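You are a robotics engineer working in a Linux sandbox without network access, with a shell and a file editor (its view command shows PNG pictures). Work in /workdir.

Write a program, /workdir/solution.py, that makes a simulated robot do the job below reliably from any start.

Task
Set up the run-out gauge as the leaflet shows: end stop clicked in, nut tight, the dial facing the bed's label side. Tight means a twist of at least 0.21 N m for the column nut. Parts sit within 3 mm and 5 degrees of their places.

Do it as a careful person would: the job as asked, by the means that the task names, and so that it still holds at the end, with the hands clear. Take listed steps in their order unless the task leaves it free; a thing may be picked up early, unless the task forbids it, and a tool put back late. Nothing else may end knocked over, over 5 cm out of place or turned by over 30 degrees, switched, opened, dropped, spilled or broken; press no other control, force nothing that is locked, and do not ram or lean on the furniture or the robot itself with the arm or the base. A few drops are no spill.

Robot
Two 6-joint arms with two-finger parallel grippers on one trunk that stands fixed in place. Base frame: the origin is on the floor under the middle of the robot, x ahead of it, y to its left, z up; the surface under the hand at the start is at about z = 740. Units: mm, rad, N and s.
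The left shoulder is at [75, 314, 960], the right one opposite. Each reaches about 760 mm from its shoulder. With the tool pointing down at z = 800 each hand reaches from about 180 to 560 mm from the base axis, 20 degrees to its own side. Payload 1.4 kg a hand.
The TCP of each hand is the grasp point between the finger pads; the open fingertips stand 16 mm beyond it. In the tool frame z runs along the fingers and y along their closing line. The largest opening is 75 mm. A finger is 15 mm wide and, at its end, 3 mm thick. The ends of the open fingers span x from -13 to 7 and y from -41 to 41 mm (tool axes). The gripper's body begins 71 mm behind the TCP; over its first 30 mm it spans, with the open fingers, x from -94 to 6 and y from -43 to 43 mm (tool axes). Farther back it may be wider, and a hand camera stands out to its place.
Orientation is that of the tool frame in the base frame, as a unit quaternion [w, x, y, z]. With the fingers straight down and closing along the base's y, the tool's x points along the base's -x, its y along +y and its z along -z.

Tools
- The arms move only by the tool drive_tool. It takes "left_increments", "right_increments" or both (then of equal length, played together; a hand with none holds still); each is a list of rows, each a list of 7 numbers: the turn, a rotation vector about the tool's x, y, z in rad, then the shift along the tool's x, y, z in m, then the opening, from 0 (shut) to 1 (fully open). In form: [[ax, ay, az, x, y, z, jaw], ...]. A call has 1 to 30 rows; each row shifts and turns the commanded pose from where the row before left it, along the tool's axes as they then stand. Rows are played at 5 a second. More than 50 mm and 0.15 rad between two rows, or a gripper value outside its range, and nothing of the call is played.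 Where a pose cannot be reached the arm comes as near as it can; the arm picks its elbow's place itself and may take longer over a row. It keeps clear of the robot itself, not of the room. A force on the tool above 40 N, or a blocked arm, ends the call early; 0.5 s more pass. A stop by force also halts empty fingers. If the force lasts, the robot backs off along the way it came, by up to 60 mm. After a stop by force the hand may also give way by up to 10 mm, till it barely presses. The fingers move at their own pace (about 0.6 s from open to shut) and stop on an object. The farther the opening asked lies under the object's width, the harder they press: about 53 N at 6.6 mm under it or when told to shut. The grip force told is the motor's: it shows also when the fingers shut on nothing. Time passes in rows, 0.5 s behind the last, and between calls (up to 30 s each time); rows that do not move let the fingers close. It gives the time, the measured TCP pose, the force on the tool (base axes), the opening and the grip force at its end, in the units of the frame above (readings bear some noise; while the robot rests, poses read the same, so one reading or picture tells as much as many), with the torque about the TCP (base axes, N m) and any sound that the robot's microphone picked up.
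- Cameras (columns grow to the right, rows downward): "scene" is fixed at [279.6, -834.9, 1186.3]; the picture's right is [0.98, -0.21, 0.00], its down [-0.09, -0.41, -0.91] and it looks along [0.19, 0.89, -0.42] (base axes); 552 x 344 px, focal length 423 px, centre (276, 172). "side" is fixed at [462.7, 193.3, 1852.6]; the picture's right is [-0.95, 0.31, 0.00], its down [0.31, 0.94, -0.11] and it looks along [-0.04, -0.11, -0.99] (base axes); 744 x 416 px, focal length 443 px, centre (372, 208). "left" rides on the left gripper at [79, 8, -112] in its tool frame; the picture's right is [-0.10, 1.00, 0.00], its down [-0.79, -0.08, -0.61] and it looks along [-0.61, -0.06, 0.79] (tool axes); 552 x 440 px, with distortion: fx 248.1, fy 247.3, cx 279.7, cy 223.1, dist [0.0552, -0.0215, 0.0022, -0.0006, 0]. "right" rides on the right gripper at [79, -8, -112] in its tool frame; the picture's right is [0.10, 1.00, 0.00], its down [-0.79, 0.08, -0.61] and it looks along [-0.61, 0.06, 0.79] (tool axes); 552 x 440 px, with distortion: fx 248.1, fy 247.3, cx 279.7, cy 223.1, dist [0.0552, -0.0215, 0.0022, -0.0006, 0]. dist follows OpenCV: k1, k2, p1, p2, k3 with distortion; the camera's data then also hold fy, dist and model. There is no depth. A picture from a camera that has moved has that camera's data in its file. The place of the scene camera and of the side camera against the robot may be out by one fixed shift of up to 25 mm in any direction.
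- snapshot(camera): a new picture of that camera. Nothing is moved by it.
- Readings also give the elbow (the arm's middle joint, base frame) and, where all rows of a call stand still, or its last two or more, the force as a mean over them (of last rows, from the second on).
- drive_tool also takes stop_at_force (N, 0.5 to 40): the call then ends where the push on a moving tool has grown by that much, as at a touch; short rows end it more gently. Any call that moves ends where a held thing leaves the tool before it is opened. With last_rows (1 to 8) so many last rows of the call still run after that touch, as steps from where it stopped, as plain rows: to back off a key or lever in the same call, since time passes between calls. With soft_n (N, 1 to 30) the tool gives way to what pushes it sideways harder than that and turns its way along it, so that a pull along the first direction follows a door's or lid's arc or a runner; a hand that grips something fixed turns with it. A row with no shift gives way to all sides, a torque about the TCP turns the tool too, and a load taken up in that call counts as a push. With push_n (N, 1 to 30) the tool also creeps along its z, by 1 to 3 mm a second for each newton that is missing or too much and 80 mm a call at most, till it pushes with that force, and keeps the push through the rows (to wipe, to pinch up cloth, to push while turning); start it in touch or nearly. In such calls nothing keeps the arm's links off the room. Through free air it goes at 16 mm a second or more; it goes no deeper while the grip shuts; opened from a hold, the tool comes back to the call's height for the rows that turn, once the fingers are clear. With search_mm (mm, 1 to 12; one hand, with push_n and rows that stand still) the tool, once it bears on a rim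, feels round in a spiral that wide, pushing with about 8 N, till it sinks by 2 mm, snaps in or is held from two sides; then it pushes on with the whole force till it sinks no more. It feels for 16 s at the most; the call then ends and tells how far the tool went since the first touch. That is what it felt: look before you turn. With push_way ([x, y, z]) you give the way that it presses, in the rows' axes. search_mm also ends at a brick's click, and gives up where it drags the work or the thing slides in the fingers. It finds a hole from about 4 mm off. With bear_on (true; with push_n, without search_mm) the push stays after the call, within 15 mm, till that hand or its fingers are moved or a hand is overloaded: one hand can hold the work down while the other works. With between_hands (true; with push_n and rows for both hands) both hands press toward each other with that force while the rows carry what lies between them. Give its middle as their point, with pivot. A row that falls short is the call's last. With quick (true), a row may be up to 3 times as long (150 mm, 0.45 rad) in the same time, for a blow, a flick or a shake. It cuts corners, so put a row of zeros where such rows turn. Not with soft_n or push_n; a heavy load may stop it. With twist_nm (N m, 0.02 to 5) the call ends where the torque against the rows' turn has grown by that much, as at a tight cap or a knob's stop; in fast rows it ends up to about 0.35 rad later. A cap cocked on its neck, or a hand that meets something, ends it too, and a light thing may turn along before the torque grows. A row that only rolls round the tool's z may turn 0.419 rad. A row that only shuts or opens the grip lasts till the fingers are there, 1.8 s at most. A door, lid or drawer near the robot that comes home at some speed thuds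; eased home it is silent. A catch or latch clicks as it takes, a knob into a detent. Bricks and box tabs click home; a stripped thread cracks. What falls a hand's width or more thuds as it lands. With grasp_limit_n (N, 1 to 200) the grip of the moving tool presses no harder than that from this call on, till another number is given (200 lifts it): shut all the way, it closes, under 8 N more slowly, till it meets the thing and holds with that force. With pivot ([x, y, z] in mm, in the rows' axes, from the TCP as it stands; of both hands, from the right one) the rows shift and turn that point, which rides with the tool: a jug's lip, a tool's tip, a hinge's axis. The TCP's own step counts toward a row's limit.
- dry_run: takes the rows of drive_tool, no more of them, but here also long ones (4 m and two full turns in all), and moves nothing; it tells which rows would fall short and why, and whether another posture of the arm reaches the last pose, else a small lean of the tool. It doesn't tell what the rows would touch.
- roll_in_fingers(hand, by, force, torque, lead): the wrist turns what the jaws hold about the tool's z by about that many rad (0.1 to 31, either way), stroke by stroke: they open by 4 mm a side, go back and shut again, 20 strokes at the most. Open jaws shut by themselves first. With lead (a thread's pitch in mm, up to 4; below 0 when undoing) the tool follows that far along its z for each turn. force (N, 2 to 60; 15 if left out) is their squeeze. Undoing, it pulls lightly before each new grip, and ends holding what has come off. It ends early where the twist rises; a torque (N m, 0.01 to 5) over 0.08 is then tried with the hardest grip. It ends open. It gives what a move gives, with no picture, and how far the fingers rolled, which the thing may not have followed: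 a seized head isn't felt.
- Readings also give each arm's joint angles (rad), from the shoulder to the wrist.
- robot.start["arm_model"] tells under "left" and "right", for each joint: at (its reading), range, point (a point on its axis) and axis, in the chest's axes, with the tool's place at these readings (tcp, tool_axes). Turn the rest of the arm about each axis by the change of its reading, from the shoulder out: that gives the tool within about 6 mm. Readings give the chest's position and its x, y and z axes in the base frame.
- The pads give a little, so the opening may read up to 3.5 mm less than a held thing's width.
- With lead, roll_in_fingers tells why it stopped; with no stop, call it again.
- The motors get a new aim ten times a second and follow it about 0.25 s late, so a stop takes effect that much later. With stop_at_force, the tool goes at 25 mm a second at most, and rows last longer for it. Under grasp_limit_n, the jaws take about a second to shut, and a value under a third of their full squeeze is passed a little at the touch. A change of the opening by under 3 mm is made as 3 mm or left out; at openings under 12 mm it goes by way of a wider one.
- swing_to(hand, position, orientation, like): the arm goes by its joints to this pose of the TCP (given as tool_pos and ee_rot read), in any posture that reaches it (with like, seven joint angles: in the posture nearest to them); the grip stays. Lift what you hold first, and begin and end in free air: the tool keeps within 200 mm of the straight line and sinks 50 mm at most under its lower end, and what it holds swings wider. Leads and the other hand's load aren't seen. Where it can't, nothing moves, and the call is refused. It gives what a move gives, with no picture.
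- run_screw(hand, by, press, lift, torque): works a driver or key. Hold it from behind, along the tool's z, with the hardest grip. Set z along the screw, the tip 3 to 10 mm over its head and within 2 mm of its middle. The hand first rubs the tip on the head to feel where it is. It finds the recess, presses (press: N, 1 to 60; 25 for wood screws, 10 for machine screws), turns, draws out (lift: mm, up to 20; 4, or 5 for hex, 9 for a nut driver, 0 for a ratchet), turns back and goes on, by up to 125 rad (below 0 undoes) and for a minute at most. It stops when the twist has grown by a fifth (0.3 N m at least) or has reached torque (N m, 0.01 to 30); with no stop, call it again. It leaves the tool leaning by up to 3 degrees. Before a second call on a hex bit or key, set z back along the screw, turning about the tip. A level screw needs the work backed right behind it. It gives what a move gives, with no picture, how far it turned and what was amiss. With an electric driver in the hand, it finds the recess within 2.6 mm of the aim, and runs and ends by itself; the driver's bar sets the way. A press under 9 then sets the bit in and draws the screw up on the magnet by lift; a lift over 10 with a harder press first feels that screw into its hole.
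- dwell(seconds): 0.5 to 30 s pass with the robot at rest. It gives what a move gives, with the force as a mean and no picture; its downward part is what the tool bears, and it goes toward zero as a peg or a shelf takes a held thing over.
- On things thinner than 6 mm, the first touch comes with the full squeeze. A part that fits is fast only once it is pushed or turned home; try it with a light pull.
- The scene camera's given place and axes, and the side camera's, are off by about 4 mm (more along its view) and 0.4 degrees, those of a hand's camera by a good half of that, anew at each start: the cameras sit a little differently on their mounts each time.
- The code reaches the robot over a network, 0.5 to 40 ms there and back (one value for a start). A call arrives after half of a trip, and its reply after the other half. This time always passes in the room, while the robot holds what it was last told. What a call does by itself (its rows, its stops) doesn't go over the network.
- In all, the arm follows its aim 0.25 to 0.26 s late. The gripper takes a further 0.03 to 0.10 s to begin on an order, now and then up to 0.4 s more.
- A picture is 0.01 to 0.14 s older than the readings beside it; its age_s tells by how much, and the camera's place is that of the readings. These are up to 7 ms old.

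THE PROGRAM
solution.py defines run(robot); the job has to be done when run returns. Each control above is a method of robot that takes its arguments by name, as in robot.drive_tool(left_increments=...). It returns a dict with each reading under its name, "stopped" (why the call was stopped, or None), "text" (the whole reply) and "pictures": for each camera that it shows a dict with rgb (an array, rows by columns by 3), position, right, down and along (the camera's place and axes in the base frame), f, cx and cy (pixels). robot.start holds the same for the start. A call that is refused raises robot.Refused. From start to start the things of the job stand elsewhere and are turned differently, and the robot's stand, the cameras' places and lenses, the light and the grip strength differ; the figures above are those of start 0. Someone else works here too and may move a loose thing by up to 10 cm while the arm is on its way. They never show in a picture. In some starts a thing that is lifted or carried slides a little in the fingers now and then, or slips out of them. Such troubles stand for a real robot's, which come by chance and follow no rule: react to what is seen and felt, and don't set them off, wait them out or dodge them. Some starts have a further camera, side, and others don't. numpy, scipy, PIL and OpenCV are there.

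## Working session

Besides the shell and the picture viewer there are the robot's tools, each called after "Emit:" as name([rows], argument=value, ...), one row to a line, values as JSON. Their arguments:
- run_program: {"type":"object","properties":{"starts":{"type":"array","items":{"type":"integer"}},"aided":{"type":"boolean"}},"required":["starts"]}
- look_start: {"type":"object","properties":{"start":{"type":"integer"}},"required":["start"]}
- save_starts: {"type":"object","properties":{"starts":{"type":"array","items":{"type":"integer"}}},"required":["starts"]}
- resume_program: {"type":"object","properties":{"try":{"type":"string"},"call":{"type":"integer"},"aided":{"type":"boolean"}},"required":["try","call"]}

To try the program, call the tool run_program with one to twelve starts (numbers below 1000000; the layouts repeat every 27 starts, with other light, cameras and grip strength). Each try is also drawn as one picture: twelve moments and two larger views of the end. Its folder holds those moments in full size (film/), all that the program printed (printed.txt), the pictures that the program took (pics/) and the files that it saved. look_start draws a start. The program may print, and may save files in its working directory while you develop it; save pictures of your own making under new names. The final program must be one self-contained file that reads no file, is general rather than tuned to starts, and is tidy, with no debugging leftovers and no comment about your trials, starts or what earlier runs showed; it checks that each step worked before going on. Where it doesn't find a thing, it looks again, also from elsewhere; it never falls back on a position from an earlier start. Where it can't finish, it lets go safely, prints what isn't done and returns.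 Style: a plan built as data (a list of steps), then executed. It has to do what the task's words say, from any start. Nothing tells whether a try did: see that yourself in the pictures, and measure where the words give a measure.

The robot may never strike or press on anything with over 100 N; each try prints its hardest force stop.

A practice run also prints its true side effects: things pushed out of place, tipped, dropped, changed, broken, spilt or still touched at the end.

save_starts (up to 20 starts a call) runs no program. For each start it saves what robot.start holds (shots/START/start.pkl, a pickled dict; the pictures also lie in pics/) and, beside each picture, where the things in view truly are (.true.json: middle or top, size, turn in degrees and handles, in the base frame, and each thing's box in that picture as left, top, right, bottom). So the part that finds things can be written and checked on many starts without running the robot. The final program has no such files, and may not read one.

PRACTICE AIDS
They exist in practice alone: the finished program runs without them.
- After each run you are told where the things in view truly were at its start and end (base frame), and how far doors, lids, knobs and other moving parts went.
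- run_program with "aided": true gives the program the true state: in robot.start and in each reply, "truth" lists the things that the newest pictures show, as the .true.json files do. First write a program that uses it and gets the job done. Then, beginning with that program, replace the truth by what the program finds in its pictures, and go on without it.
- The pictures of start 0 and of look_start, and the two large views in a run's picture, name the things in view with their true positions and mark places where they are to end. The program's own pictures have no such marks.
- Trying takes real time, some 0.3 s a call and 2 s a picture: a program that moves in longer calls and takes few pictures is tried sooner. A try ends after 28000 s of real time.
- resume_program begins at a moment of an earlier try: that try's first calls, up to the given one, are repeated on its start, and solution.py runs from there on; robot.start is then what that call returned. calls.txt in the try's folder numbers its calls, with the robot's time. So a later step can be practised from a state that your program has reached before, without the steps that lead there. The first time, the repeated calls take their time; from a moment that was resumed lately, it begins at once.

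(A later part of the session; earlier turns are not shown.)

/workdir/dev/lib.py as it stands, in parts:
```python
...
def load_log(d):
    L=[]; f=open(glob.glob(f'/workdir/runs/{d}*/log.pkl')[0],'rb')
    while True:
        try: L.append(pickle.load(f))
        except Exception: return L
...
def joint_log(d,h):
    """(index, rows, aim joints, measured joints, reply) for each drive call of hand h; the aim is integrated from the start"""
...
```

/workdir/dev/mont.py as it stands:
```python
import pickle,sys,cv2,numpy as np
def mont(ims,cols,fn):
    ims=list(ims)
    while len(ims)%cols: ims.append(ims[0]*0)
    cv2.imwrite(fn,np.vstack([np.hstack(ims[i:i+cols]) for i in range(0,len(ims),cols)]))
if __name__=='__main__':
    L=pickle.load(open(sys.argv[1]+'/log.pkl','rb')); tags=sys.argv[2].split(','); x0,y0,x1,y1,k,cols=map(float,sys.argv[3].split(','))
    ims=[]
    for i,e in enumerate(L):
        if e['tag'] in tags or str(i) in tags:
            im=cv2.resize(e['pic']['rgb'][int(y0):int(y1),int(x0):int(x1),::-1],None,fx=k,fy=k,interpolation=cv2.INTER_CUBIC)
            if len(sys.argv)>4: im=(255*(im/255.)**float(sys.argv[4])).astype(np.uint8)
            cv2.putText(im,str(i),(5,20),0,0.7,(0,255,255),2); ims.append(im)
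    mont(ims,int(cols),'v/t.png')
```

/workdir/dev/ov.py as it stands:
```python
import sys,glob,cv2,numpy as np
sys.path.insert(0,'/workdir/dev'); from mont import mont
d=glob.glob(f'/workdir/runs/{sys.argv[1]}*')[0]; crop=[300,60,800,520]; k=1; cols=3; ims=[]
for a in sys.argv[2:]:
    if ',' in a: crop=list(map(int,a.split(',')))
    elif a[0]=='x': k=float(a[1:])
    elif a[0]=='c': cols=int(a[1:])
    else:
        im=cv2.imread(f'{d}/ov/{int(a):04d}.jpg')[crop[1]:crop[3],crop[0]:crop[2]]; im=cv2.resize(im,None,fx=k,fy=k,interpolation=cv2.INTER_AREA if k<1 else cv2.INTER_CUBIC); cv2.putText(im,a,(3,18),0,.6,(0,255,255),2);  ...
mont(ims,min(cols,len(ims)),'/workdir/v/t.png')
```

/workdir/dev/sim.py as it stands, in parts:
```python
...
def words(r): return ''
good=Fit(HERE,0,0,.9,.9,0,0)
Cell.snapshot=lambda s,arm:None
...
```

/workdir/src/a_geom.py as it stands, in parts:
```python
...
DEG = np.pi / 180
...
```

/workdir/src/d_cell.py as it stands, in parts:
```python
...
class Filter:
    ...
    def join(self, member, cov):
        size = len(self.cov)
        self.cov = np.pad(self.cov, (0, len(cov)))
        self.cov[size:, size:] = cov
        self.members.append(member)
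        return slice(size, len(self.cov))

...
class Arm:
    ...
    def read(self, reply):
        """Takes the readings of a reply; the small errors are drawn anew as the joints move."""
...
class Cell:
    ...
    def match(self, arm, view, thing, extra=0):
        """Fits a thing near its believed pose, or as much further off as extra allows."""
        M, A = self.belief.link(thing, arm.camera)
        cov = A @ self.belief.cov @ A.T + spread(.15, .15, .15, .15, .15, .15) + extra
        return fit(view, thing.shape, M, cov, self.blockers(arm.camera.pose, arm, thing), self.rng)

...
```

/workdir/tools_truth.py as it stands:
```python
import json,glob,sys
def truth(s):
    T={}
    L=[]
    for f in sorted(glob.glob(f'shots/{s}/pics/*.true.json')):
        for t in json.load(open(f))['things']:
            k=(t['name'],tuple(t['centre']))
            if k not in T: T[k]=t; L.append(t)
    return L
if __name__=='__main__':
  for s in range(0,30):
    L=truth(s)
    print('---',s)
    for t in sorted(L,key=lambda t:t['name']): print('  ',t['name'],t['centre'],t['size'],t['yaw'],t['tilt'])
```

Emit:
run_program(starts=[42,36,45,44,28,50], aided=true)

```text
start 42: the program ran to its end; ended at 234 s after 164 calls; force stops 0; side effects: none; picture: runs/028_start42/film.png
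truly, at the start (base frame, mm): gauge bed middle [478.0, 41.0, 763.0], turned -84.0 degrees; roller stand middle [380.0, 262.0, 760.0], turned 101.0 degrees; roller stand middle [688.0, 301.0, 760.0], turned 76.0 degrees; steel roller middle [459.0, 259.0, 775.0], turned -88.0 degrees; steel roller middle [505.0, 260.0, 775.0], turned -88.0 degrees; steel roller middle [551.0, 262.0, 775.0], turned -88.0 degrees; steel roller middle [597.0, 263.0, 775.0], turned -88.0 degrees; square column middle [628.0, -285.0, 808.0], turned -85.0 degrees; test bar middle [342.0, 43.0, 764.0], turned -104.0 degrees; dial arm middle [732.0, -283.0, 747.0], turned -174.0 degrees; small dial indicator middle [524.0, -187.0, 749.0], turned -176.0 degrees; brass end stop middle [623.0, -223.0, 805.0], turned -85.0 degrees; column nut middle [352.0, -116.0, 747.0], turned -85.0 degrees; long spacer middle [476.0, -564.0, 751.0], turned -83.0 degrees; long spacer middle [484.0, -634.0, 751.0], turned -83.0 degrees; short spacer middle [543.0, -536.0, 746.0], turned -83.0 degrees
truly, at the end (base frame, mm): gauge bed middle [478.0, 41.0, 763.0], turned -84.0 degrees; roller stand middle [448.0, 113.0, 778.0], turned 96.0 degrees; roller stand middle [464.0, -36.0, 778.0], turned 96.0 degrees; steel roller middle [464.0, 115.0, 793.0], turned -84.0 degrees; steel roller middle [416.0, 244.0, 756.0], turned 108.0 degrees; steel roller middle [551.0, 262.0, 775.0], turned -88.0 degrees; steel roller middle [597.0, 263.0, 775.0], turned -88.0 degrees; square column middle [628.0, -285.0, 808.0], turned -85.0 degrees; test bar middle [342.0, 43.0, 764.0], turned -104.0 degrees; dial arm middle [732.0, -283.0, 747.0], turned -174.0 degrees; small dial indicator middle [524.0, -187.0,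 749.0], turned -176.0 degrees; brass end stop middle [623.0, -223.0, 805.0], turned -85.0 degrees; column nut middle [352.0, -116.0, 747.0], turned -85.0 degrees; long spacer middle [476.0, -564.0, 751.0], turned -83.0 degrees; nylon roller holder middle [528.0, 261.0, 760.0], turned -88.0 degrees; short spacer middle [543.0, -536.0, 746.0], turned -83.0 degrees
fit the second roller: the roller has slipped out of the fingers; trying again
fit the second roller: no hand can grip the roller; trying again
fit the second roller: no hand can grip the roller; trying again
fit the second roller: no hand can grip the roller; trying again
fit the second roller: no hand can grip the roller; trying again
GAVE UP fit the second roller no hand can grip the roller

start 36: the program ran to its end; ended at 594 s after 422 calls; force stops 0; side effects: none; picture: runs/028_start36/film.png
truly, at the start (base frame, mm): gauge bed middle [552.0, 40.0, 763.0], turned -94.0 degrees; roller stand middle [433.0, 434.0, 760.0], turned 142.0 degrees; roller stand middle [436.0, 189.0, 760.0], turned 156.0 degrees; steel roller middle [483.0, 300.0, 775.0], turned -102.0 degrees; steel roller middle [528.0, 290.0, 775.0], turned -102.0 degrees; steel roller middle [574.0, 281.0, 775.0], turned -102.0 degrees; steel roller middle [619.0, 271.0, 775.0], turned -102.0 degrees; square column middle [565.0, -299.0, 808.0], turned -106.0 degrees; test bar middle [412.0, 23.0, 764.0], turned -110.0 degrees; dial arm middle [434.0, -162.0, 747.0], turned -33.0 degrees; small dial indicator middle [682.0, -179.0, 749.0], turned -7.0 degrees; brass end stop middle [582.0, -239.0, 805.0], turned -106.0 degrees; column nut middle [334.0, -333.0, 747.0], turned 41.0 degrees; nylon bar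 rest middle [412.0, 23.0, 753.0], turned -110.0 degrees; nylon gauge holder middle [565.0, -299.0, 761.0], turned -106.0 degrees; nylon roller holder middle [551.0, 286.0, 760.0], turned -102.0 degrees
truly, at the end (base frame, mm): 
fit the nut: the nut does not sit in its place; trying again
fit the nut: the column nut is not where it was; trying again
fit the nut: no hand can grip the column nut; trying again
fit the nut: no hand can grip the column nut; trying again
fit the nut: no hand can grip the column nut; trying again
GAVE UP fit the nut no hand can grip the column nut

start 45: the program ran to its end; ended at 1000 s after 659 calls; force stops 0; side effects: none; picture: runs/028_start45/film.png
truly, at the start (base frame, mm): gauge bed middle [484.0, 40.0, 763.0], turned -68.0 degrees; roller stand middle [351.0, 255.0, 760.0], turned -123.0 degrees; roller stand middle [351.0, 332.0, 760.0], turned 80.0 degrees; steel roller middle [450.0, 318.0, 775.0], turned -88.0 degrees; steel roller middle [496.0, 320.0, 775.0], turned -88.0 degrees; steel roller middle [542.0, 322.0, 775.0], turned -88.0 degrees; steel roller middle [588.0, 324.0, 775.0], turned -88.0 degrees; square column middle [580.0, -216.0, 808.0], turned -88.0 degrees; test bar middle [313.0, 9.0, 764.0], turned -96.0 degrees; dial arm middle [668.0, -209.0, 747.0], turned 146.0 degrees; small dial indicator middle [466.0, -248.0, 749.0], turned -140.0 degrees; brass end stop middle [577.0, -154.0, 805.0], turned -88.0 degrees; column nut middle [325.0, -156.0, 747.0], turned -110.0 degrees; nylon bar rest middle [313.0, 9.0, 753.0], turned -96.0 degrees; nylon roller holder middle [519.0, 321.0, 760.0], turned -88.0 degrees; nylon gauge holder middle [580.0, -216.0, 761.0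], turned -88.0 degrees
truly, at the end (base frame, mm): gauge bed middle [484.0, 40.0, 763.0], turned -68.0 degrees; roller stand middle [490.0, -38.0, 778.0], turned -68.0 degrees; roller stand middle [436.0, 102.0, 778.0], turned 112.0 degrees; steel roller middle [451.0, 108.0, 793.0], turned -68.0 degrees; steel roller middle [420.0, 96.0, 793.0], turned -68.0 degrees; steel roller middle [506.0, -31.0, 793.0], turned -68.0 degrees; steel roller middle [475.0, -44.0, 793.0], turned -68.0 degrees; square column middle [516.0, 53.0, 812.0], turned -68.0 degrees; test bar middle [463.0, 33.0, 804.0], turned -68.0 degrees; dial arm middle [489.0, 43.0, 841.0], turned -70.0 degrees; small dial indicator middle [461.0, 33.0, 860.0], turned -69.0 degrees; brass end stop middle [416.0, 152.0, 781.0], turned -36.0 degrees; column nut middle [516.0, 53.0, 855.0], turned -111.0 degrees; long spacer middle [410.0, -521.0, 751.0], turned -88.0 degrees; long spacer middle [413.0, -591.0, 751.0], turned -88.0 degrees; short spacer middle [479.0, -499.0, 746.0], turned -88.0 degrees
fit the dial arm: the dial arm is not where it was; trying again
DONE

start 44: the program ran to its end; ended at 863 s after 589 calls; force stops 0; side effects: none; picture: runs/028_start44/film.png
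truly, at the start (base frame, mm): gauge bed middle [446.0, -41.0, 763.0], turned -96.0 degrees; roller stand middle [593.0, 217.0, 760.0], turned 8.0 degrees; roller stand middle [468.0, 306.0, 760.0], turned 168.0 degrees; steel roller middle [337.0, 212.0, 775.0], turned -86.0 degrees; steel roller middle [383.0, 215.0, 775.0], turned -86.0 degrees; steel roller middle [428.0, 218.0, 775.0], turned -86.0 degrees; steel roller middle [474.0, 220.0, 775.0], turned -86.0 degrees; square column middle [479.0, -322.0, 808.0], turned -89.0 degrees; test bar middle [331.0, -25.0, 764.0], turned -96.0 degrees; dial arm middle [601.0, 12.0, 747.0], turned -179.0 degrees; small dial indicator middle [595.0, -359.0, 749.0], turned -163.0 degrees; brass end stop middle [477.0, -260.0, 805.0], turned -89.0 degrees; column nut middle [258.0, -271.0, 747.0], turned 51.0 degrees; nylon roller holder middle [406.0, 216.0, 760.0], turned -86.0 degrees; nylon bar rest middle [331.0, -25.0, 753.0], turned -96.0 degrees; nylon gauge holder middle [479.0, -322.0, 761.0], turned -89.0 degrees
truly, at the end (base frame, mm): gauge bed middle [446.0, -41.0, 763.0], turned -96.0 degrees; roller stand middle [416.0, -113.0, 778.0], turned 84.0 degrees; roller stand middle [432.0, 36.0, 778.0], turned 84.0 degrees; steel roller middle [449.0, 34.0, 793.0], turned -96.0 degrees; steel roller middle [415.0, 38.0, 793.0], turned -96.0 degrees; steel roller middle [433.0, -116.0, 793.0], turned -96.0 degrees; steel roller middle [400.0, -112.0, 793.0], turned -96.0 degrees; square column middle [481.0, -45.0, 812.0], turned -96.0 degrees; test bar middle [424.0, -38.0, 804.0], turned -96.0 degrees; dial arm middle [452.0, -42.0, 841.0], turned -96.0 degrees; small dial indicator middle [423.0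, -38.0, 860.0], turned -97.0 degrees; brass end stop middle [437.0, 89.0, 781.0], turned -26.0 degrees; column nut middle [480.0, -45.0, 855.0], turned 171.0 degrees; long spacer middle [291.0, -560.0, 751.0], turned -97.0 degrees; short spacer middle [363.0, -549.0, 746.0], turned -97.0 degrees; long spacer middle [283.0, -630.0, 751.0], turned -97.0 degrees
fit the dial arm: the dial arm is not where it was; trying again
fit the dial arm: the dial arm is not where it was; trying again
DONE

start 28: the program ran to its end; ended at 892 s after 652 calls; force stops 0; side effects: none; picture: runs/028_start28/film.png
truly, at the start (base frame, mm): gauge bed middle [492.0, 10.0, 763.0], turned -75.0 degrees; roller stand middle [367.0, 344.0, 760.0], turned 126.0 degrees; roller stand middle [575.0, 335.0, 760.0], turned -137.0 degrees; steel roller middle [450.0, 227.0, 775.0], turned -93.0 degrees; steel roller middle [496.0, 224.0, 775.0], turned -93.0 degrees; steel roller middle [542.0, 221.0, 775.0], turned -93.0 degrees; steel roller middle [588.0, 219.0, 775.0], turned -93.0 degrees; square column middle [576.0, -323.0, 808.0], turned -87.0 degrees; test bar middle [331.0, -70.0, 764.0], turned -62.0 degrees; dial arm middle [501.0, -282.0, 747.0], turned -20.0 degrees; small dial indicator middle [653.0, -210.0, 749.0], turned 13.0 degrees; brass end stop middle [574.0, -261.0, 805.0], turned -87.0 degrees; column nut middle [418.0, -306.0, 747.0], turned 24.0 degrees; nylon bar rest middle [331.0, -70.0, 753.0], turned -62.0 degrees; nylon gauge holder middle [576.0, -323.0, 761.0], turned -87.0 degrees; nylon roller holder middle [519.0, 223.0, 760.0], turned -93.0 degrees
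truly, at the end (base frame, mm): gauge bed middle [492.0, 10.0, 763.0], turned -75.0 degrees; roller stand middle [451.0, 77.0, 778.0], turned 105.0 degrees; roller stand middle [489.0, -69.0, 778.0], turned -75.0 degrees; steel roller middle [468.0, 81.0, 793.0], turned -75.0 degrees; steel roller middle [435.0, 73.0, 793.0], turned -75.0 degrees; steel roller middle [506.0, -64.0, 793.0], turned -75.0 degrees; steel roller middle [473.0, -73.0, 793.0], turned -75.0 degrees; square column middle [526.0, 19.0, 812.0], turned -75.0 degrees; test bar middle [470.0, 5.0, 804.0], turned -75.0 degrees; dial arm middle [497.0, 12.0, 841.0], turned -77.0 degrees; small dial indicator middle [468.0, 6.0, 860.0], turned -77.0 degrees; brass end stop middle [438.0, 128.0, 781.0], turned -28.0 degrees; column nut middle [525.0, 19.0, 855.0], turned 49.0 degrees; long spacer middle [407.0, -578.0, 751.0], turned -88.0 degrees; short spacer middle [476.0, -555.0, 746.0], turned -88.0 degrees; long spacer middle [409.0, -648.0, 751.0], turned -88.0 degrees
DONE

start 50: the program ran to its end; ended at 495 s after 292 calls; force stops 0; side effects: axle holder tipped; roller axle tipped; axle holder was pushed out of place; picture: runs/028_start50/film.png
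truly, at the start (base frame, mm): gauge bed middle [378.0, 225.0, 763.0], turned 80.0 degrees; roller stand middle [302.0, 537.0, 760.0], turned 69.0 degrees; roller stand middle [209.0, 509.0, 760.0], turned -156.0 degrees; steel roller middle [277.0, 441.0, 775.0], turned -87.0 degrees; steel roller middle [323.0, 444.0, 775.0], turned -87.0 degrees; steel roller middle [369.0, 446.0, 775.0], turned -87.0 degrees; steel roller middle [415.0, 449.0, 775.0], turned -87.0 degrees; square column middle [523.0, -89.0, 808.0], turned -82.0 degrees; test bar middle [209.0, 252.0, 764.0], turned -95.0 degrees; dial arm middle [327.0, -75.0, 747.0], turned -33.0 degrees; small dial indicator middle [471.0, -55.0, 749.0], turned 167.0 degrees; brass end stop middle [515.0, -28.0, 805.0], turned -82.0 degrees; column nut middle [269.0, 5.0, 747.0], turned 121.0 degrees; nylon roller holder middle [346.0, 445.0, 760.0], turned -87.0 degrees; nylon bar rest middle [209.0, 252.0, 753.0], turned -95.0 degrees; nylon gauge holder middle [523.0, -89.0, 761.0], turned -82.0 degrees
truly, at the end (base frame, mm): gauge bed middle [378.0, 225.0, 763.0], turned 80.0 degrees; roller stand middle [412.0, 295.0, 778.0], turned 81.0 degrees; roller stand middle [387.0, 147.0, 778.0], turned 81.0 degrees; steel roller middle [370.0, 150.0, 793.0], turned -99.0 degrees; steel roller middle [320.0, 502.0, 756.0], turned 76.0 degrees; steel roller middle [369.0, 446.0, 775.0], turned -87.0 degrees; steel roller middle [415.0, 449.0, 775.0], turned -87.0 degrees; square column middle [523.0, -89.0, 808.0], turned -82.0 degrees; test bar middle [209.0, 252.0, 764.0], turned -95.0 degrees; dial arm middle [327.0, -75.0, 747.0], turned -33.0 degrees; small dial indicator middle [471.0, -55.0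, 749.0], turned 167.0 degrees; brass end stop middle [515.0, -28.0, 805.0], turned -82.0 degrees; column nut middle [269.0, 5.0, 747.0], turned 121.0 degrees; long spacer middle [316.0, -380.0, 751.0], turned -86.0 degrees; long spacer middle [321.0, -450.0, 751.0], turned -86.0 degrees; nylon roller holder middle [346.0, 445.0, 760.0], turned -87.0 degrees
fit the second roller: the roller has slipped out of the fingers; trying again
fit the second roller: the roller is not where it was; trying again
fit the second roller: the roller is not to be found; trying again
fit the second roller: the roller is not to be found; trying again
fit the second roller: the roller is not to be found; trying again
GAVE UP fit the second roller the roller is not to be found
```

```bash
cd /workdir; sed -i 's/good=Fit(HERE,0,0,.9,.9,0,0)/good=Fit(HERE,0,0,.9,.9,0,0,0)/' dev/sim.py; awk 'NR%4==2' /tmp/mon.txt | head -14; python dev/s.py 028
```

```text
21:53 732 MB 0.81 111/12.8 109/11.8 107/12.4 105/12.3 101/11.9 101/12.6 18/0.2 
22:01 744 MB 0.25 149/4.3 132/4.5 131/4.9 111/6.2 102/4.0 19/0.3 16/0.2 
22:09 627 MB 0.16 170/4.8 149/3.4 131/4.1 17/0.3 16/0.1 16/0.2 16/0.1 
22:17 630 MB 0.03 170/3.5 156/3.2 149/2.5 16/0.3 16/0.1 16/0.1 16/0.1 
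22:25 443 MB 0.03 156/2.7 16/0.1 15/0.3 14/0.5 5/0.0 4/0.0 3/0.0 
028_start28 1:1/0.8/0.7 2:2/0.2/0.6 3:3/0.3/0.5 4:4/0.5/0.3 5:2/0.8/0.3 w@186 6:3/0.6/0.3 7:2/0.8/0.4 8:0/1.5/0.4 9:3/0.1/0.5 10:2/1.3/0.1 11:3/1.1/2.1 12:2/0.5/0.3 13:25/0.3/0.9 [hand_over@613] 14:5/2.3/1.4 <652 end real 1942s>
028_start36 1:2/0.9/0.9 2:2/0.7/0.6 3:3/0.4/0.5 4:3/0.4/0.3 5:2/0.7/0.4 6:2/0.3/0.1 7:3/1.1/1.8 8:0/1.1/0.4 w@269 9:3/0.5/0.3 10:2/1.5/0.1 11:4/1.3/2.3 12:21/160.4/3.9 <403 TROUBLE fit the nut the nut does not sit in its place> <409 TROUBLE fit the nut the column nut is not where it was> [search@411] <413 TROUBLE fit the nut no hand can grip the column nut> <415 TROUBLE fit the nut no hand can grip the column nut> <417 TROUBLE fit the nut no hand can grip the column nut> <419 TROUBLE fit the nut no hand can grip the column nut> <419 GAVE UP no hand can grip the column nut> <422 end real 925s>
028_start42 1:2/0.7/0.6 2:2/0.6/0.3 3:3/0.4/0.1 <121 TROUBLE fit the second roller the roller has slipped out of the fingers> [search@123] <153 TROUBLE fit the second roller no hand can grip the roller> <155 TROUBLE fit the second roller no hand can grip the roller> <157 TROUBLE fit the second roller no hand can grip the roller> <159 TROUBLE fit the second roller no hand can grip the roller> <161 TROUBLE fit the second roller no hand can grip the roller> <161 GAVE UP no hand can grip the roller> <164 end real 332s>
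028_start44 1:1/0.4/0.8 2:1/0.1/0.4 3:3/0.5/0.7 4:3/0.4/0.2 5:2/0.9/0.2 6:3/0.3/0.2 7:3/0.5/0.5 8:0/1.2/0.5 9:3/0.3/0.1 10:2/2.0/0.4 <320 TROUBLE fit the dial arm the dial arm is not where it was> [search@322] [nudge@326] <336 TROUBLE fit the dial arm the dial arm is not where it was> [search@338] 11:3/1.6/2.2 12:2/1.1/1.1 13:19/1.2/1.8 w@572 14:4/1.2/1.1 <589 end real 1635s>
028_start45 1:2/0.8/0.8 2:1/0.2/0.4 3:5/0.7/0.1 4:10/0.6/1.1 5:4/0.8/0.8 w@215 6:22/0.9/0.3 7:3/0.7/0.4 8:0/1.3/0.4 w@300 9:3/0.2/1.4 10:2/0.6/0.1 [nudge@343] [set_down@366] <382 TROUBLE fit the dial arm the dial arm is not where it was> [search@384] 11:4/1.2/2.2 w@436 12:2/0.5/0.3 13:22/0.8/1.3 w@643 14:4/1.7/0.8 <659 end real 2004s>
028_start50 [search@20] 1:1/0.5/0.3 2:2/0.9/0.6 3:8/0.5/0.4 <133 TROUBLE fit the second roller the roller has slipped out of the fingers> [search@135] <159 TROUBLE fit the second roller the roller is not where it was> [search@161] <186 TROUBLE fit the second roller the roller is not to be found> [search@188] <219 TROUBLE fit the second roller the roller is not to be found> [search@221] <255 TROUBLE fit the second roller the roller is not to be found> [search@257] <289 TROUBLE fit the second roller the roller is not to be found> <289 GAVE UP the roller is not to be found> <292 end real 604s>
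```

```bash
cd /workdir && n(){ awk -v a=$2 -v b=$3 '$1>=a&&$1<=b' runs/028_start$1/notes.txt | cut -c1-130; }; n 42 104 153; echo; n 50 115 162; echo; n 36 345 411 | awk '/peck/{printf "%s:%s,%s,%s ", $3,$8,$9,$10; next} {print}'
cat > dev/txt.py <<'E'
exec(open('/workdir/dev/lib.py').read())
L=load_log(sys.argv[1])
for a in sys.argv[2:]:
  a=list(map(int,a.split('-')))
  for n in range(a[0],a[-1]+1):
    name,kw,r=L[n]
    if name!='drive_tool': continue
    h='left' if 'left_increments' in kw else 'right'
    print(n,h[0],len(kw[h+'_increments']),'t%.0f'%r['time'],np.round(r[h+'_tool_pos']),'F',np.round(r[h+'_contact_force']),'w',r[h+'_grip_width'],r['stopped'] or '',r.get('heard') or '')
E
python dev/txt.py 028_start42 115-123; python dev/txt.py 028_start50 128-135
```

```text
 106    see l stand 0.79/0.77 d0.3 roller 0.89/0.94 d1.5
 107    see r stand 0.77/0.87 d0.1 roller 0.86/0.64 d0.7
 107 confirm 0.38 0.11 [0.9 0.9] [-0.3 -0.0 0.2 -0.1 0.0 0.1]
 107 == state 4 call 107 real 222s
 107 ## step 4 fit the second roller
 107 pick roller left cost 1.43 tilt 7 w 40.00 at [491.4 260.1 775.4]
 111    see l roller 0.86/0.93 d0.5
 113    see l roller 0.88/0.94 d0.4
 115    see l roller 0.84/0.93 d0.4
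 117    see l roller 0.89/0.94 d0.5
 120    see l roller 0.75/0.85 d0.8
 120 held, off plan [-1.0 -1.6 -0.1 -0.0 0.2 -0.8] opening 39.30
 120 carry fit 0.72
 121 TROUBLE fit the second roller the roller has slipped out of the fingers
 123 >> search
 125    see l 
 127    see l 
 130    see r 
 132    see r 
 134    see r 
 136    see r 
 138    see r 
 141    see l 
 143    see l 
 146    see r 
 148    see r 
 151    see l 
 153    see l 
 153 TROUBLE fit the second roller no hand can grip the roller

 116    see l stand 0.80/0.81 d0.7 roller 0.90/0.94 d1.0
 117    see r stand 0.75/0.80 d0.3 roller 0.87/0.73 d0.7
 117 confirm 0.50 0.37 [0.9 0.9] [-0.3 0.1 -0.3 -0.3 0.2 0.2]
 117 == state 4 call 117 real 293s
 117 ## step 4 fit the second roller
 117 pick roller left cost 1.36 tilt 5 w 40.00 at [320.2 445.2 775.5]
 121    see l roller 0.84/0.94 d1.0
 123    see l roller 0.85/0.94 d1.0
 125    see l roller 0.84/0.94 d0.9
 129    see l roller 0.86/0.94 d0.8
 132    see l roller 0.77/0.84 d1.0
 132 held, off plan [-0.1 -0.2 -0.1 -0.6 0.4 -0.2] opening 39.20
 132 carry fit 0.68
 133 TROUBLE fit the second roller the roller has slipped out of the fingers
 135 >> search
 137    see l 
 139    see l 
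 142    see r 
 145    see l 
 148    see r 
 151    see l 
 153    see l 
 156    see r 
 156 pick roller right cost 3.10 tilt 30 w 40.00 at [628.8 -468.6 756.0]
 159    see r roller 0.34/1.00 d5.6
 159 TROUBLE fit the second roller the roller is not where it was
 161 >> search

 346    see r nut 0.70/1.00 d4.2
 351    see r nut 0.79/1.00 d2.6
 355    see r nut 0.79/1.00 d1.4
 359    see r nut 0.76/1.00 d1.2
 365    see r nut 0.89/0.89 d1.0
 365 held, off plan [1.0 -0.7 -6.2 0.6 0.9 1.3] opening 27.00
 365 carry fit 1.73
 367    see r nut 0.84/0.89 d0.5
 369    see r column 0.66/0.25 d0.3 nut 0.83/0.88 d0.1
 370    see l column 0.82/0.48 d1.0 nut 0.84/0.55 d1.6
 372    see r column 0.50/0.16 d6.3 nut 0.76/0.88 d0.1
 373    see l column 0.82/0.47 d0.3 nut 0.82/0.54 d1.1
 373 hover [-7.8 -78.5 38.0 -2.2 1.5 -10.3]
0:[53.6,-49.9,43.9] 1:[53.2,-45.0,66.5] 2:[51.8,-45.5,68.2] 3:[47.3,-44.1,76.1] 4:[40.1,-45.1,97.0] 5:[40.9,-44.4,105.7] 6:[40.2,-44.6,102.8]  381    see r column none nut 0.82/0.89 d0.2
 382    see l column 0.83/0.46 d0.2 nut 0.84/0.69 d1.0
7:[38.4,-48.5,97.3] 8:[41.7,-47.7,86.3] 9:[40.9,-50.3,78.2] 10:[41.1,-47.3,72.8] 11:[41.7,-48.3,66.8] 12:[39.5,-50.9,58.4] 13:[41.5,-48.5,52.7]  390    see r column 0.61/0.20 d1.4 nut 0.81/0.89 d0.3
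 391    see l column 0.82/0.50 d0.2 nut 0.82/0.58 d0.8
14:[39.2,-50.5,38.3] 15:[42.8,-51.6,35.3] 16:[43.5,-46.4,29.9] 17:[40.9,-49.0,22.7] 18:[44.0,-52.0,13.2] 19:[43.5,-48.9,3.6] 0:[62.0,-74.7,-4.1]  402    see r column none nut 0.39/1.00 d6.0
 403    see l column 0.82/0.46 d0.1 nut 0.55/1.00 d2.4
 403 confirm 160.43 3.90 [0.4 0.6] [117.3 109.5 2.1 2.4 -3.1 -8.0]
 403 TROUBLE fit the nut the nut does not sit in its place
 405 pick column nut right cost 3.84 tilt 52 w 28.00 at [682.2 -92.1 864.6]
 409    see r nut 0.35/1.00 d6.4
 409 TROUBLE fit the nut the column nut is not where it was
 411 >> search
116 l 3 t150 [504. 257. 784.] F [-2.  0.  0.] w 56.4  
118 l 2 t152 [505. 257. 784.] F [-1.  2.  1.] w 39.3  
119 l 7 t154 [504. 257. 819.] F [ 0. -0. -1.] w 39.3  
121 l 11 t156 [436. 111. 886.] F [-1.  1. -0.] w 0.0 stopped in row 7 (left hand): the held thing left the tool; the commanded pose is now the measured one 
122 l 2 t157 [436. 111. 886.] F [-0. -0. -0.] w 0.0  
123 r 2 t158 [ 247. -408.  993.] F [-2. -1. -2.] w 24.1  
128 l 1 t182 [321. 444. 782.] F [-2. -2. -0.] w 56.3  
130 l 2 t183 [322. 445. 783.] F [1. 0. 0.] w 39.2  
131 l 7 t185 [323. 444. 820.] F [ 0.  1. -2.] w 39.2  
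133 l 16 t187 [336. 428. 870.] F [ 2.  0. -0.] w 0.0 stopped in row 4 (left hand): the held thing left the tool; the commanded pose is now the measured one 
134 l 2 t188 [336. 428. 870.] F [-0. -0.  1.] w 0.0  
135 r 2 t189 [ 230. -401.  993.] F [1. 0. 0.] w 24.1  
```

```bash
cd /workdir && python dev/txt.py 028_start36 342-376 | cut -c1-200; python - <<'E'
exec(open('/workdir/dev/lib.py').read())
L=load_log('028_start36')
for n in (347,348,371,374):
    r=L[n][2]; print(n,' | '.join(l for l in r['text'].split('\n') if not l.startswith(('left','right','chest','time','stops so')))[:400], r['right_joint angles'])
E
```

```text
343 l 16 t450 [242. 397. 985.] F [ 1. -0.  1.] w 25.0  
344 r 2 t451 [532.  43. 877.] F [ 2.  2. -0.] w 42.5  
345 r 20 t455 [ 312. -287.  809.] F [-2. -2. -1.] w 42.5  
347 r 30 t462 [ 307. -314.  784.] F [1. 1. 1.] w 42.5  
348 r 7 t464 [ 307. -314.  784.] F [0. 0. 0.] w 42.5  
349 r 12 t467 [ 306. -314.  784.] F [-1.  1. -2.] w 42.5  
350 r 12 t470 [ 306. -313.  784.] F [ 1.  0. -1.] w 42.5  
352 r 12 t473 [ 317. -322.  775.] F [-0.  1.  2.] w 42.5  
353 r 11 t476 [ 316. -324.  774.] F [0. 1. 0.] w 42.5  
354 r 11 t478 [ 317. -324.  773.] F [ 0. -0.  0.] w 42.5  
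356 r 10 t481 [ 328. -330.  765.] F [-1.  0.  1.] w 42.5  
357 r 10 t483 [ 325. -330.  764.] F [-0. -0.  0.] w 42.5  
358 r 8 t486 [ 327. -330.  764.] F [-0.  2.  0.] w 42.5  
360 r 7 t488 [ 326. -330.  764.] F [0. 1. 0.] w 42.5  
361 r 7 t490 [ 325. -331.  763.] F [-0.  0.  2.] w 42.5  
362 r 7 t491 [ 325. -331.  762.] F [-2. -1.  0.] w 42.5  
363 r 2 t492 [ 325. -330.  762.] F [ 1. -0.  0.] w 27.0  
364 r 5 t494 [ 327. -329.  794.] F [-0.  0. -2.] w 27.0  
366 r 22 t499 [622.   7. 911.] F [-7. -5. -2.] w 27.0  
368 l 18 t504 [566. 163. 961.] F [-2. -1. -1.] w 25.0  
371 r 10 t505 [643. -12. 918.] F [1. 0. 0.] w 27.0  
374 r 10 t508 [636. -11. 924.] F [ 1.  0. -1.] w 27.0  
375 r 10 t509 [635.  -6. 946.] F [-3. -2.  1.] w 27.0  
376 r 10 t510 [634.  -7. 948.] F [-1. -1. -0.] w 27.0  
347  [0.208, 0.059, 0.0, 2.885, -0.387, 2.115, 0.613]
348  [0.208, 0.059, 0.0, 2.885, -0.387, 2.115, 0.613]
371  [0.506, 1.187, 0.0, 0.4, 0.761, 1.785, 0.11]
374  [0.51, 1.134, 0.0, 0.468, 0.752, 1.772, 0.12]
```

```bash
cd /workdir && python - <<'E'
exec(open('/workdir/dev/lib.py').read())
L=load_log('028_start36')
print(L[347][2].keys())
import re
for n in (345,347,348,349,366,371,374):
    r=L[n][2]; print(n,[l for l in r['text'].split('\n') if not re.match(r'(left_|right_|chest|time)',l)],r['stopped'])
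for i,rows,aim,meas,r in joint_log('028_start36','right'):
    if 343<i<372: print(i,len(rows),aim,meas)
E
```

```text
dict_keys(['stopped', 'text', 'time', 'left_tool_pos', 'left_ee_rot', 'left_contact_force', 'left_torque', 'left_grip_width', 'left_finger_force', 'left_joint angles', 'left_elbow', 'right_tool_pos', 'right_ee_rot', 'right_contact_force', 'right_torque', 'right_grip_width', 'right_finger_force', 'right_joint angles', 'right_elbow', "right joints allow a turn about the tool's z of", 'chest position', 'chest axes', 'truth', 'pictures'])
345 ["right joints allow a turn about the tool's z of: [0.349, -3.84]"] None
347 ["right joints allow a turn about the tool's z of: [1.047, 0.0]"] None
348 ["right joints allow a turn about the tool's z of: [1.047, 0.0]"] None
349 ["right joints allow a turn about the tool's z of: [1.047, 0.0]"] None
366 ["right joints allow a turn about the tool's z of: [1.92, -2.094]"] None
371 ['right hand out of reach, approached as far as the arm can: row 4 (row 4: joint 3 at its end (1 is at the shoulder); short by 5.0 mm and 0.017 rad)', "right joints allow a turn about the tool's z of: [0.175, -0.698]"] None
374 ["right joints allow a turn about the tool's z of: [1.92, -2.094]"] None
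344 2 [0.74 0.91 1.02 0.61 2.12 0.62] [0.74 0.93 1.01 0.61 2.11 0.62]
345 20 [0.4  0.23 2.41 0.56 2.36 1.61] [0.4  0.23 2.41 0.57 2.36 1.61]
347 30 [ 0.16  0.08  2.93 -0.5   2.04  0.49] [ 0.21  0.06  2.88 -0.39  2.11  0.61]
348 7 [ 0.06  0.13  2.99 -0.69  1.87  0.27] [ 0.21  0.06  2.88 -0.39  2.11  0.61]
349 12 [ 0.05  0.13  3.   -0.71  1.85  0.25] [ 0.21  0.06  2.89 -0.39  2.12  0.61]
350 12 [ 0.04  0.13  3.   -0.73  1.83  0.22] [ 0.23  0.07  2.88 -0.38  2.14  0.63]
352 12 [-0.    0.27  2.97 -0.85  1.8   0.18] [ 0.16  0.16  2.88 -0.52  2.09  0.55]
353 11 [-0.02  0.27  2.97 -0.86  1.78  0.16] [ 0.15  0.17  2.9  -0.56  2.07  0.52]
354 11 [-0.02  0.28  2.98 -0.87  1.76  0.14] [ 0.14  0.17  2.9  -0.57  2.06  0.5 ]
356 10 [-0.04  0.38  2.93 -0.94  1.74  0.12] [ 0.1   0.26  2.88 -0.67  2.03  0.45]
357 10 [-0.05  0.39  2.94 -0.95  1.72  0.1 ] [ 0.1   0.26  2.88 -0.67  2.02  0.44]
358 8 [-0.06  0.39  2.94 -0.96  1.71  0.08] [ 0.09  0.27  2.89 -0.7   2.01  0.42]
360 7 [-0.06  0.39  2.94 -0.96  1.7   0.07] [ 0.09  0.27  2.9  -0.72  2.    0.41]
361 7 [-0.07  0.39  2.94 -0.97  1.68  0.06] [ 0.08  0.27  2.9  -0.73  1.99  0.39]
362 7 [-0.08  0.4   2.94 -0.97  1.67  0.05] [ 0.07  0.28  2.9  -0.74  1.97  0.37]
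363 2 [-0.08  0.4   2.94 -0.97  1.67  0.05] [ 0.08  0.28  2.9  -0.74  1.97  0.37]
364 5 [-0.01  0.12  2.93 -0.69  1.8   0.18] [ 0.13  0.06  2.85 -0.42  2.08  0.51]
366 22 [0.7  0.76 1.27 0.31 1.65 0.02] [0.54 1.06 0.68 0.62 1.75 0.1 ]
371 10 [0.71 0.74 1.33 0.24 1.65 0.02] [0.51 1.19 0.38 0.77 1.78 0.11]
```

```bash
cd /workdir && cat > dev/t24.py <<'E'
exec(open('/workdir/dev/lib.py').read())
import re
for d in sys.argv[1:]:
  L=load_log(d)
  for n,(name,kw,r) in enumerate(L):
    if name=='drive_tool':
        t=[l for l in r['text'].split('\n') if not re.match(r'(left_|right_|chest|time|(left|right) joints allow|heard|stops so)',l)]
        if t: print(d,n,t[0][:110])
  for h in('left','right'):
    side=-1 if h=='left' else 1; J=joint_log(d,h); E=np.array([j[2]-j[3] for j in J]); Q=np.array([j[3] for j in J])
    med=np.array([np.median(E[max(0,i-5):i+6],0) for i in range(len(E))])
    print(d,h[0],'max med err',np.abs(med).max(0)/DEG,'qmin',Q.min(0),'qmax',Q.max(0))
print([np.round(x,2) for x in L[0][2]['arm_model']['right']['range']])
E
python dev/t24.py 028_start28 028_start44 028_start45 027_start32 | cut -c1-200
```

```text
028_start28 l max med err [0.72 1.1  1.61 0.97 0.53 0.78] qmin [-0.54 -0.36  0.7  -0.12  0.34 -1.9 ] qmax [0.89 1.16 2.24 1.34 2.13 1.65]
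028_start28 r max med err [0.33 0.67 0.98 0.87 0.41 0.29] qmin [-0.53 -0.37  0.76 -1.2   0.54 -1.7 ] qmax [0.86 1.26 2.62 1.42 1.92 0.77]
028_start44 l max med err [0.27 0.83 0.7  0.51 0.26 0.31] qmin [-0.52 -0.36  0.63 -0.94  0.27 -1.84] qmax [0.97 1.35 2.76 1.35 1.92 1.65]
028_start44 r max med err [0.44 1.77 3.84 2.37 0.51 0.53] qmin [-0.64 -0.38  0.62 -1.27  0.57 -1.82] qmax [1.01 1.27 2.73 1.41 2.53 1.68]
028_start45 l max med err [0.33 1.93 3.62 2.16 0.41 0.42] qmin [-0.53 -0.35  0.5  -0.02  0.34 -1.54] qmax [1.06 1.22 2.51 1.36 2.07 1.16]
028_start45 r max med err [0.18 0.69 0.53 0.69 0.25 0.21] qmin [-0.53 -0.36  0.53 -1.07  0.32 -1.69] qmax [1.06 1.3  2.47 1.4  1.75 1.39]
027_start32 l max med err [0.87 3.74 5.53 1.8  0.53 1.01] qmin [-0.52 -0.38  0.71 -0.92  0.62 -1.48] qmax [1.02 1.16 2.64 1.52 2.   1.57]
027_start32 r max med err [0.26 0.29 0.37 0.39 0.35 0.23] qmin [-0.63 -0.39  0.71 -0.89  0.51 -1.98] qmax [0.92 1.16 2.32 1.39 1.93 1.29]
[array([-2.58,  3.02]), array([-1.54,  2.06]), array([0., 0.]), array([0.03, 3.05]), array([-1.54,  1.54]), array([0.03, 3.11]), array([-2.06,  2.06])]
```

```bash
cd /workdir && python dev/ov.py 028_start42 125 127 153 c3 0,0,1104,880 x.5 && cp v/t.png v/a.png && python dev/ov.py 028_start50 137 139 156 c3 0,0,1104,880 x.5 && python -c "
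import cv2,numpy as np
cv2.imwrite('v/t.png',np.vstack([cv2.imread('v/a.png'),cv2.imread('v/t.png')]))"
```

```text
(no output)
```

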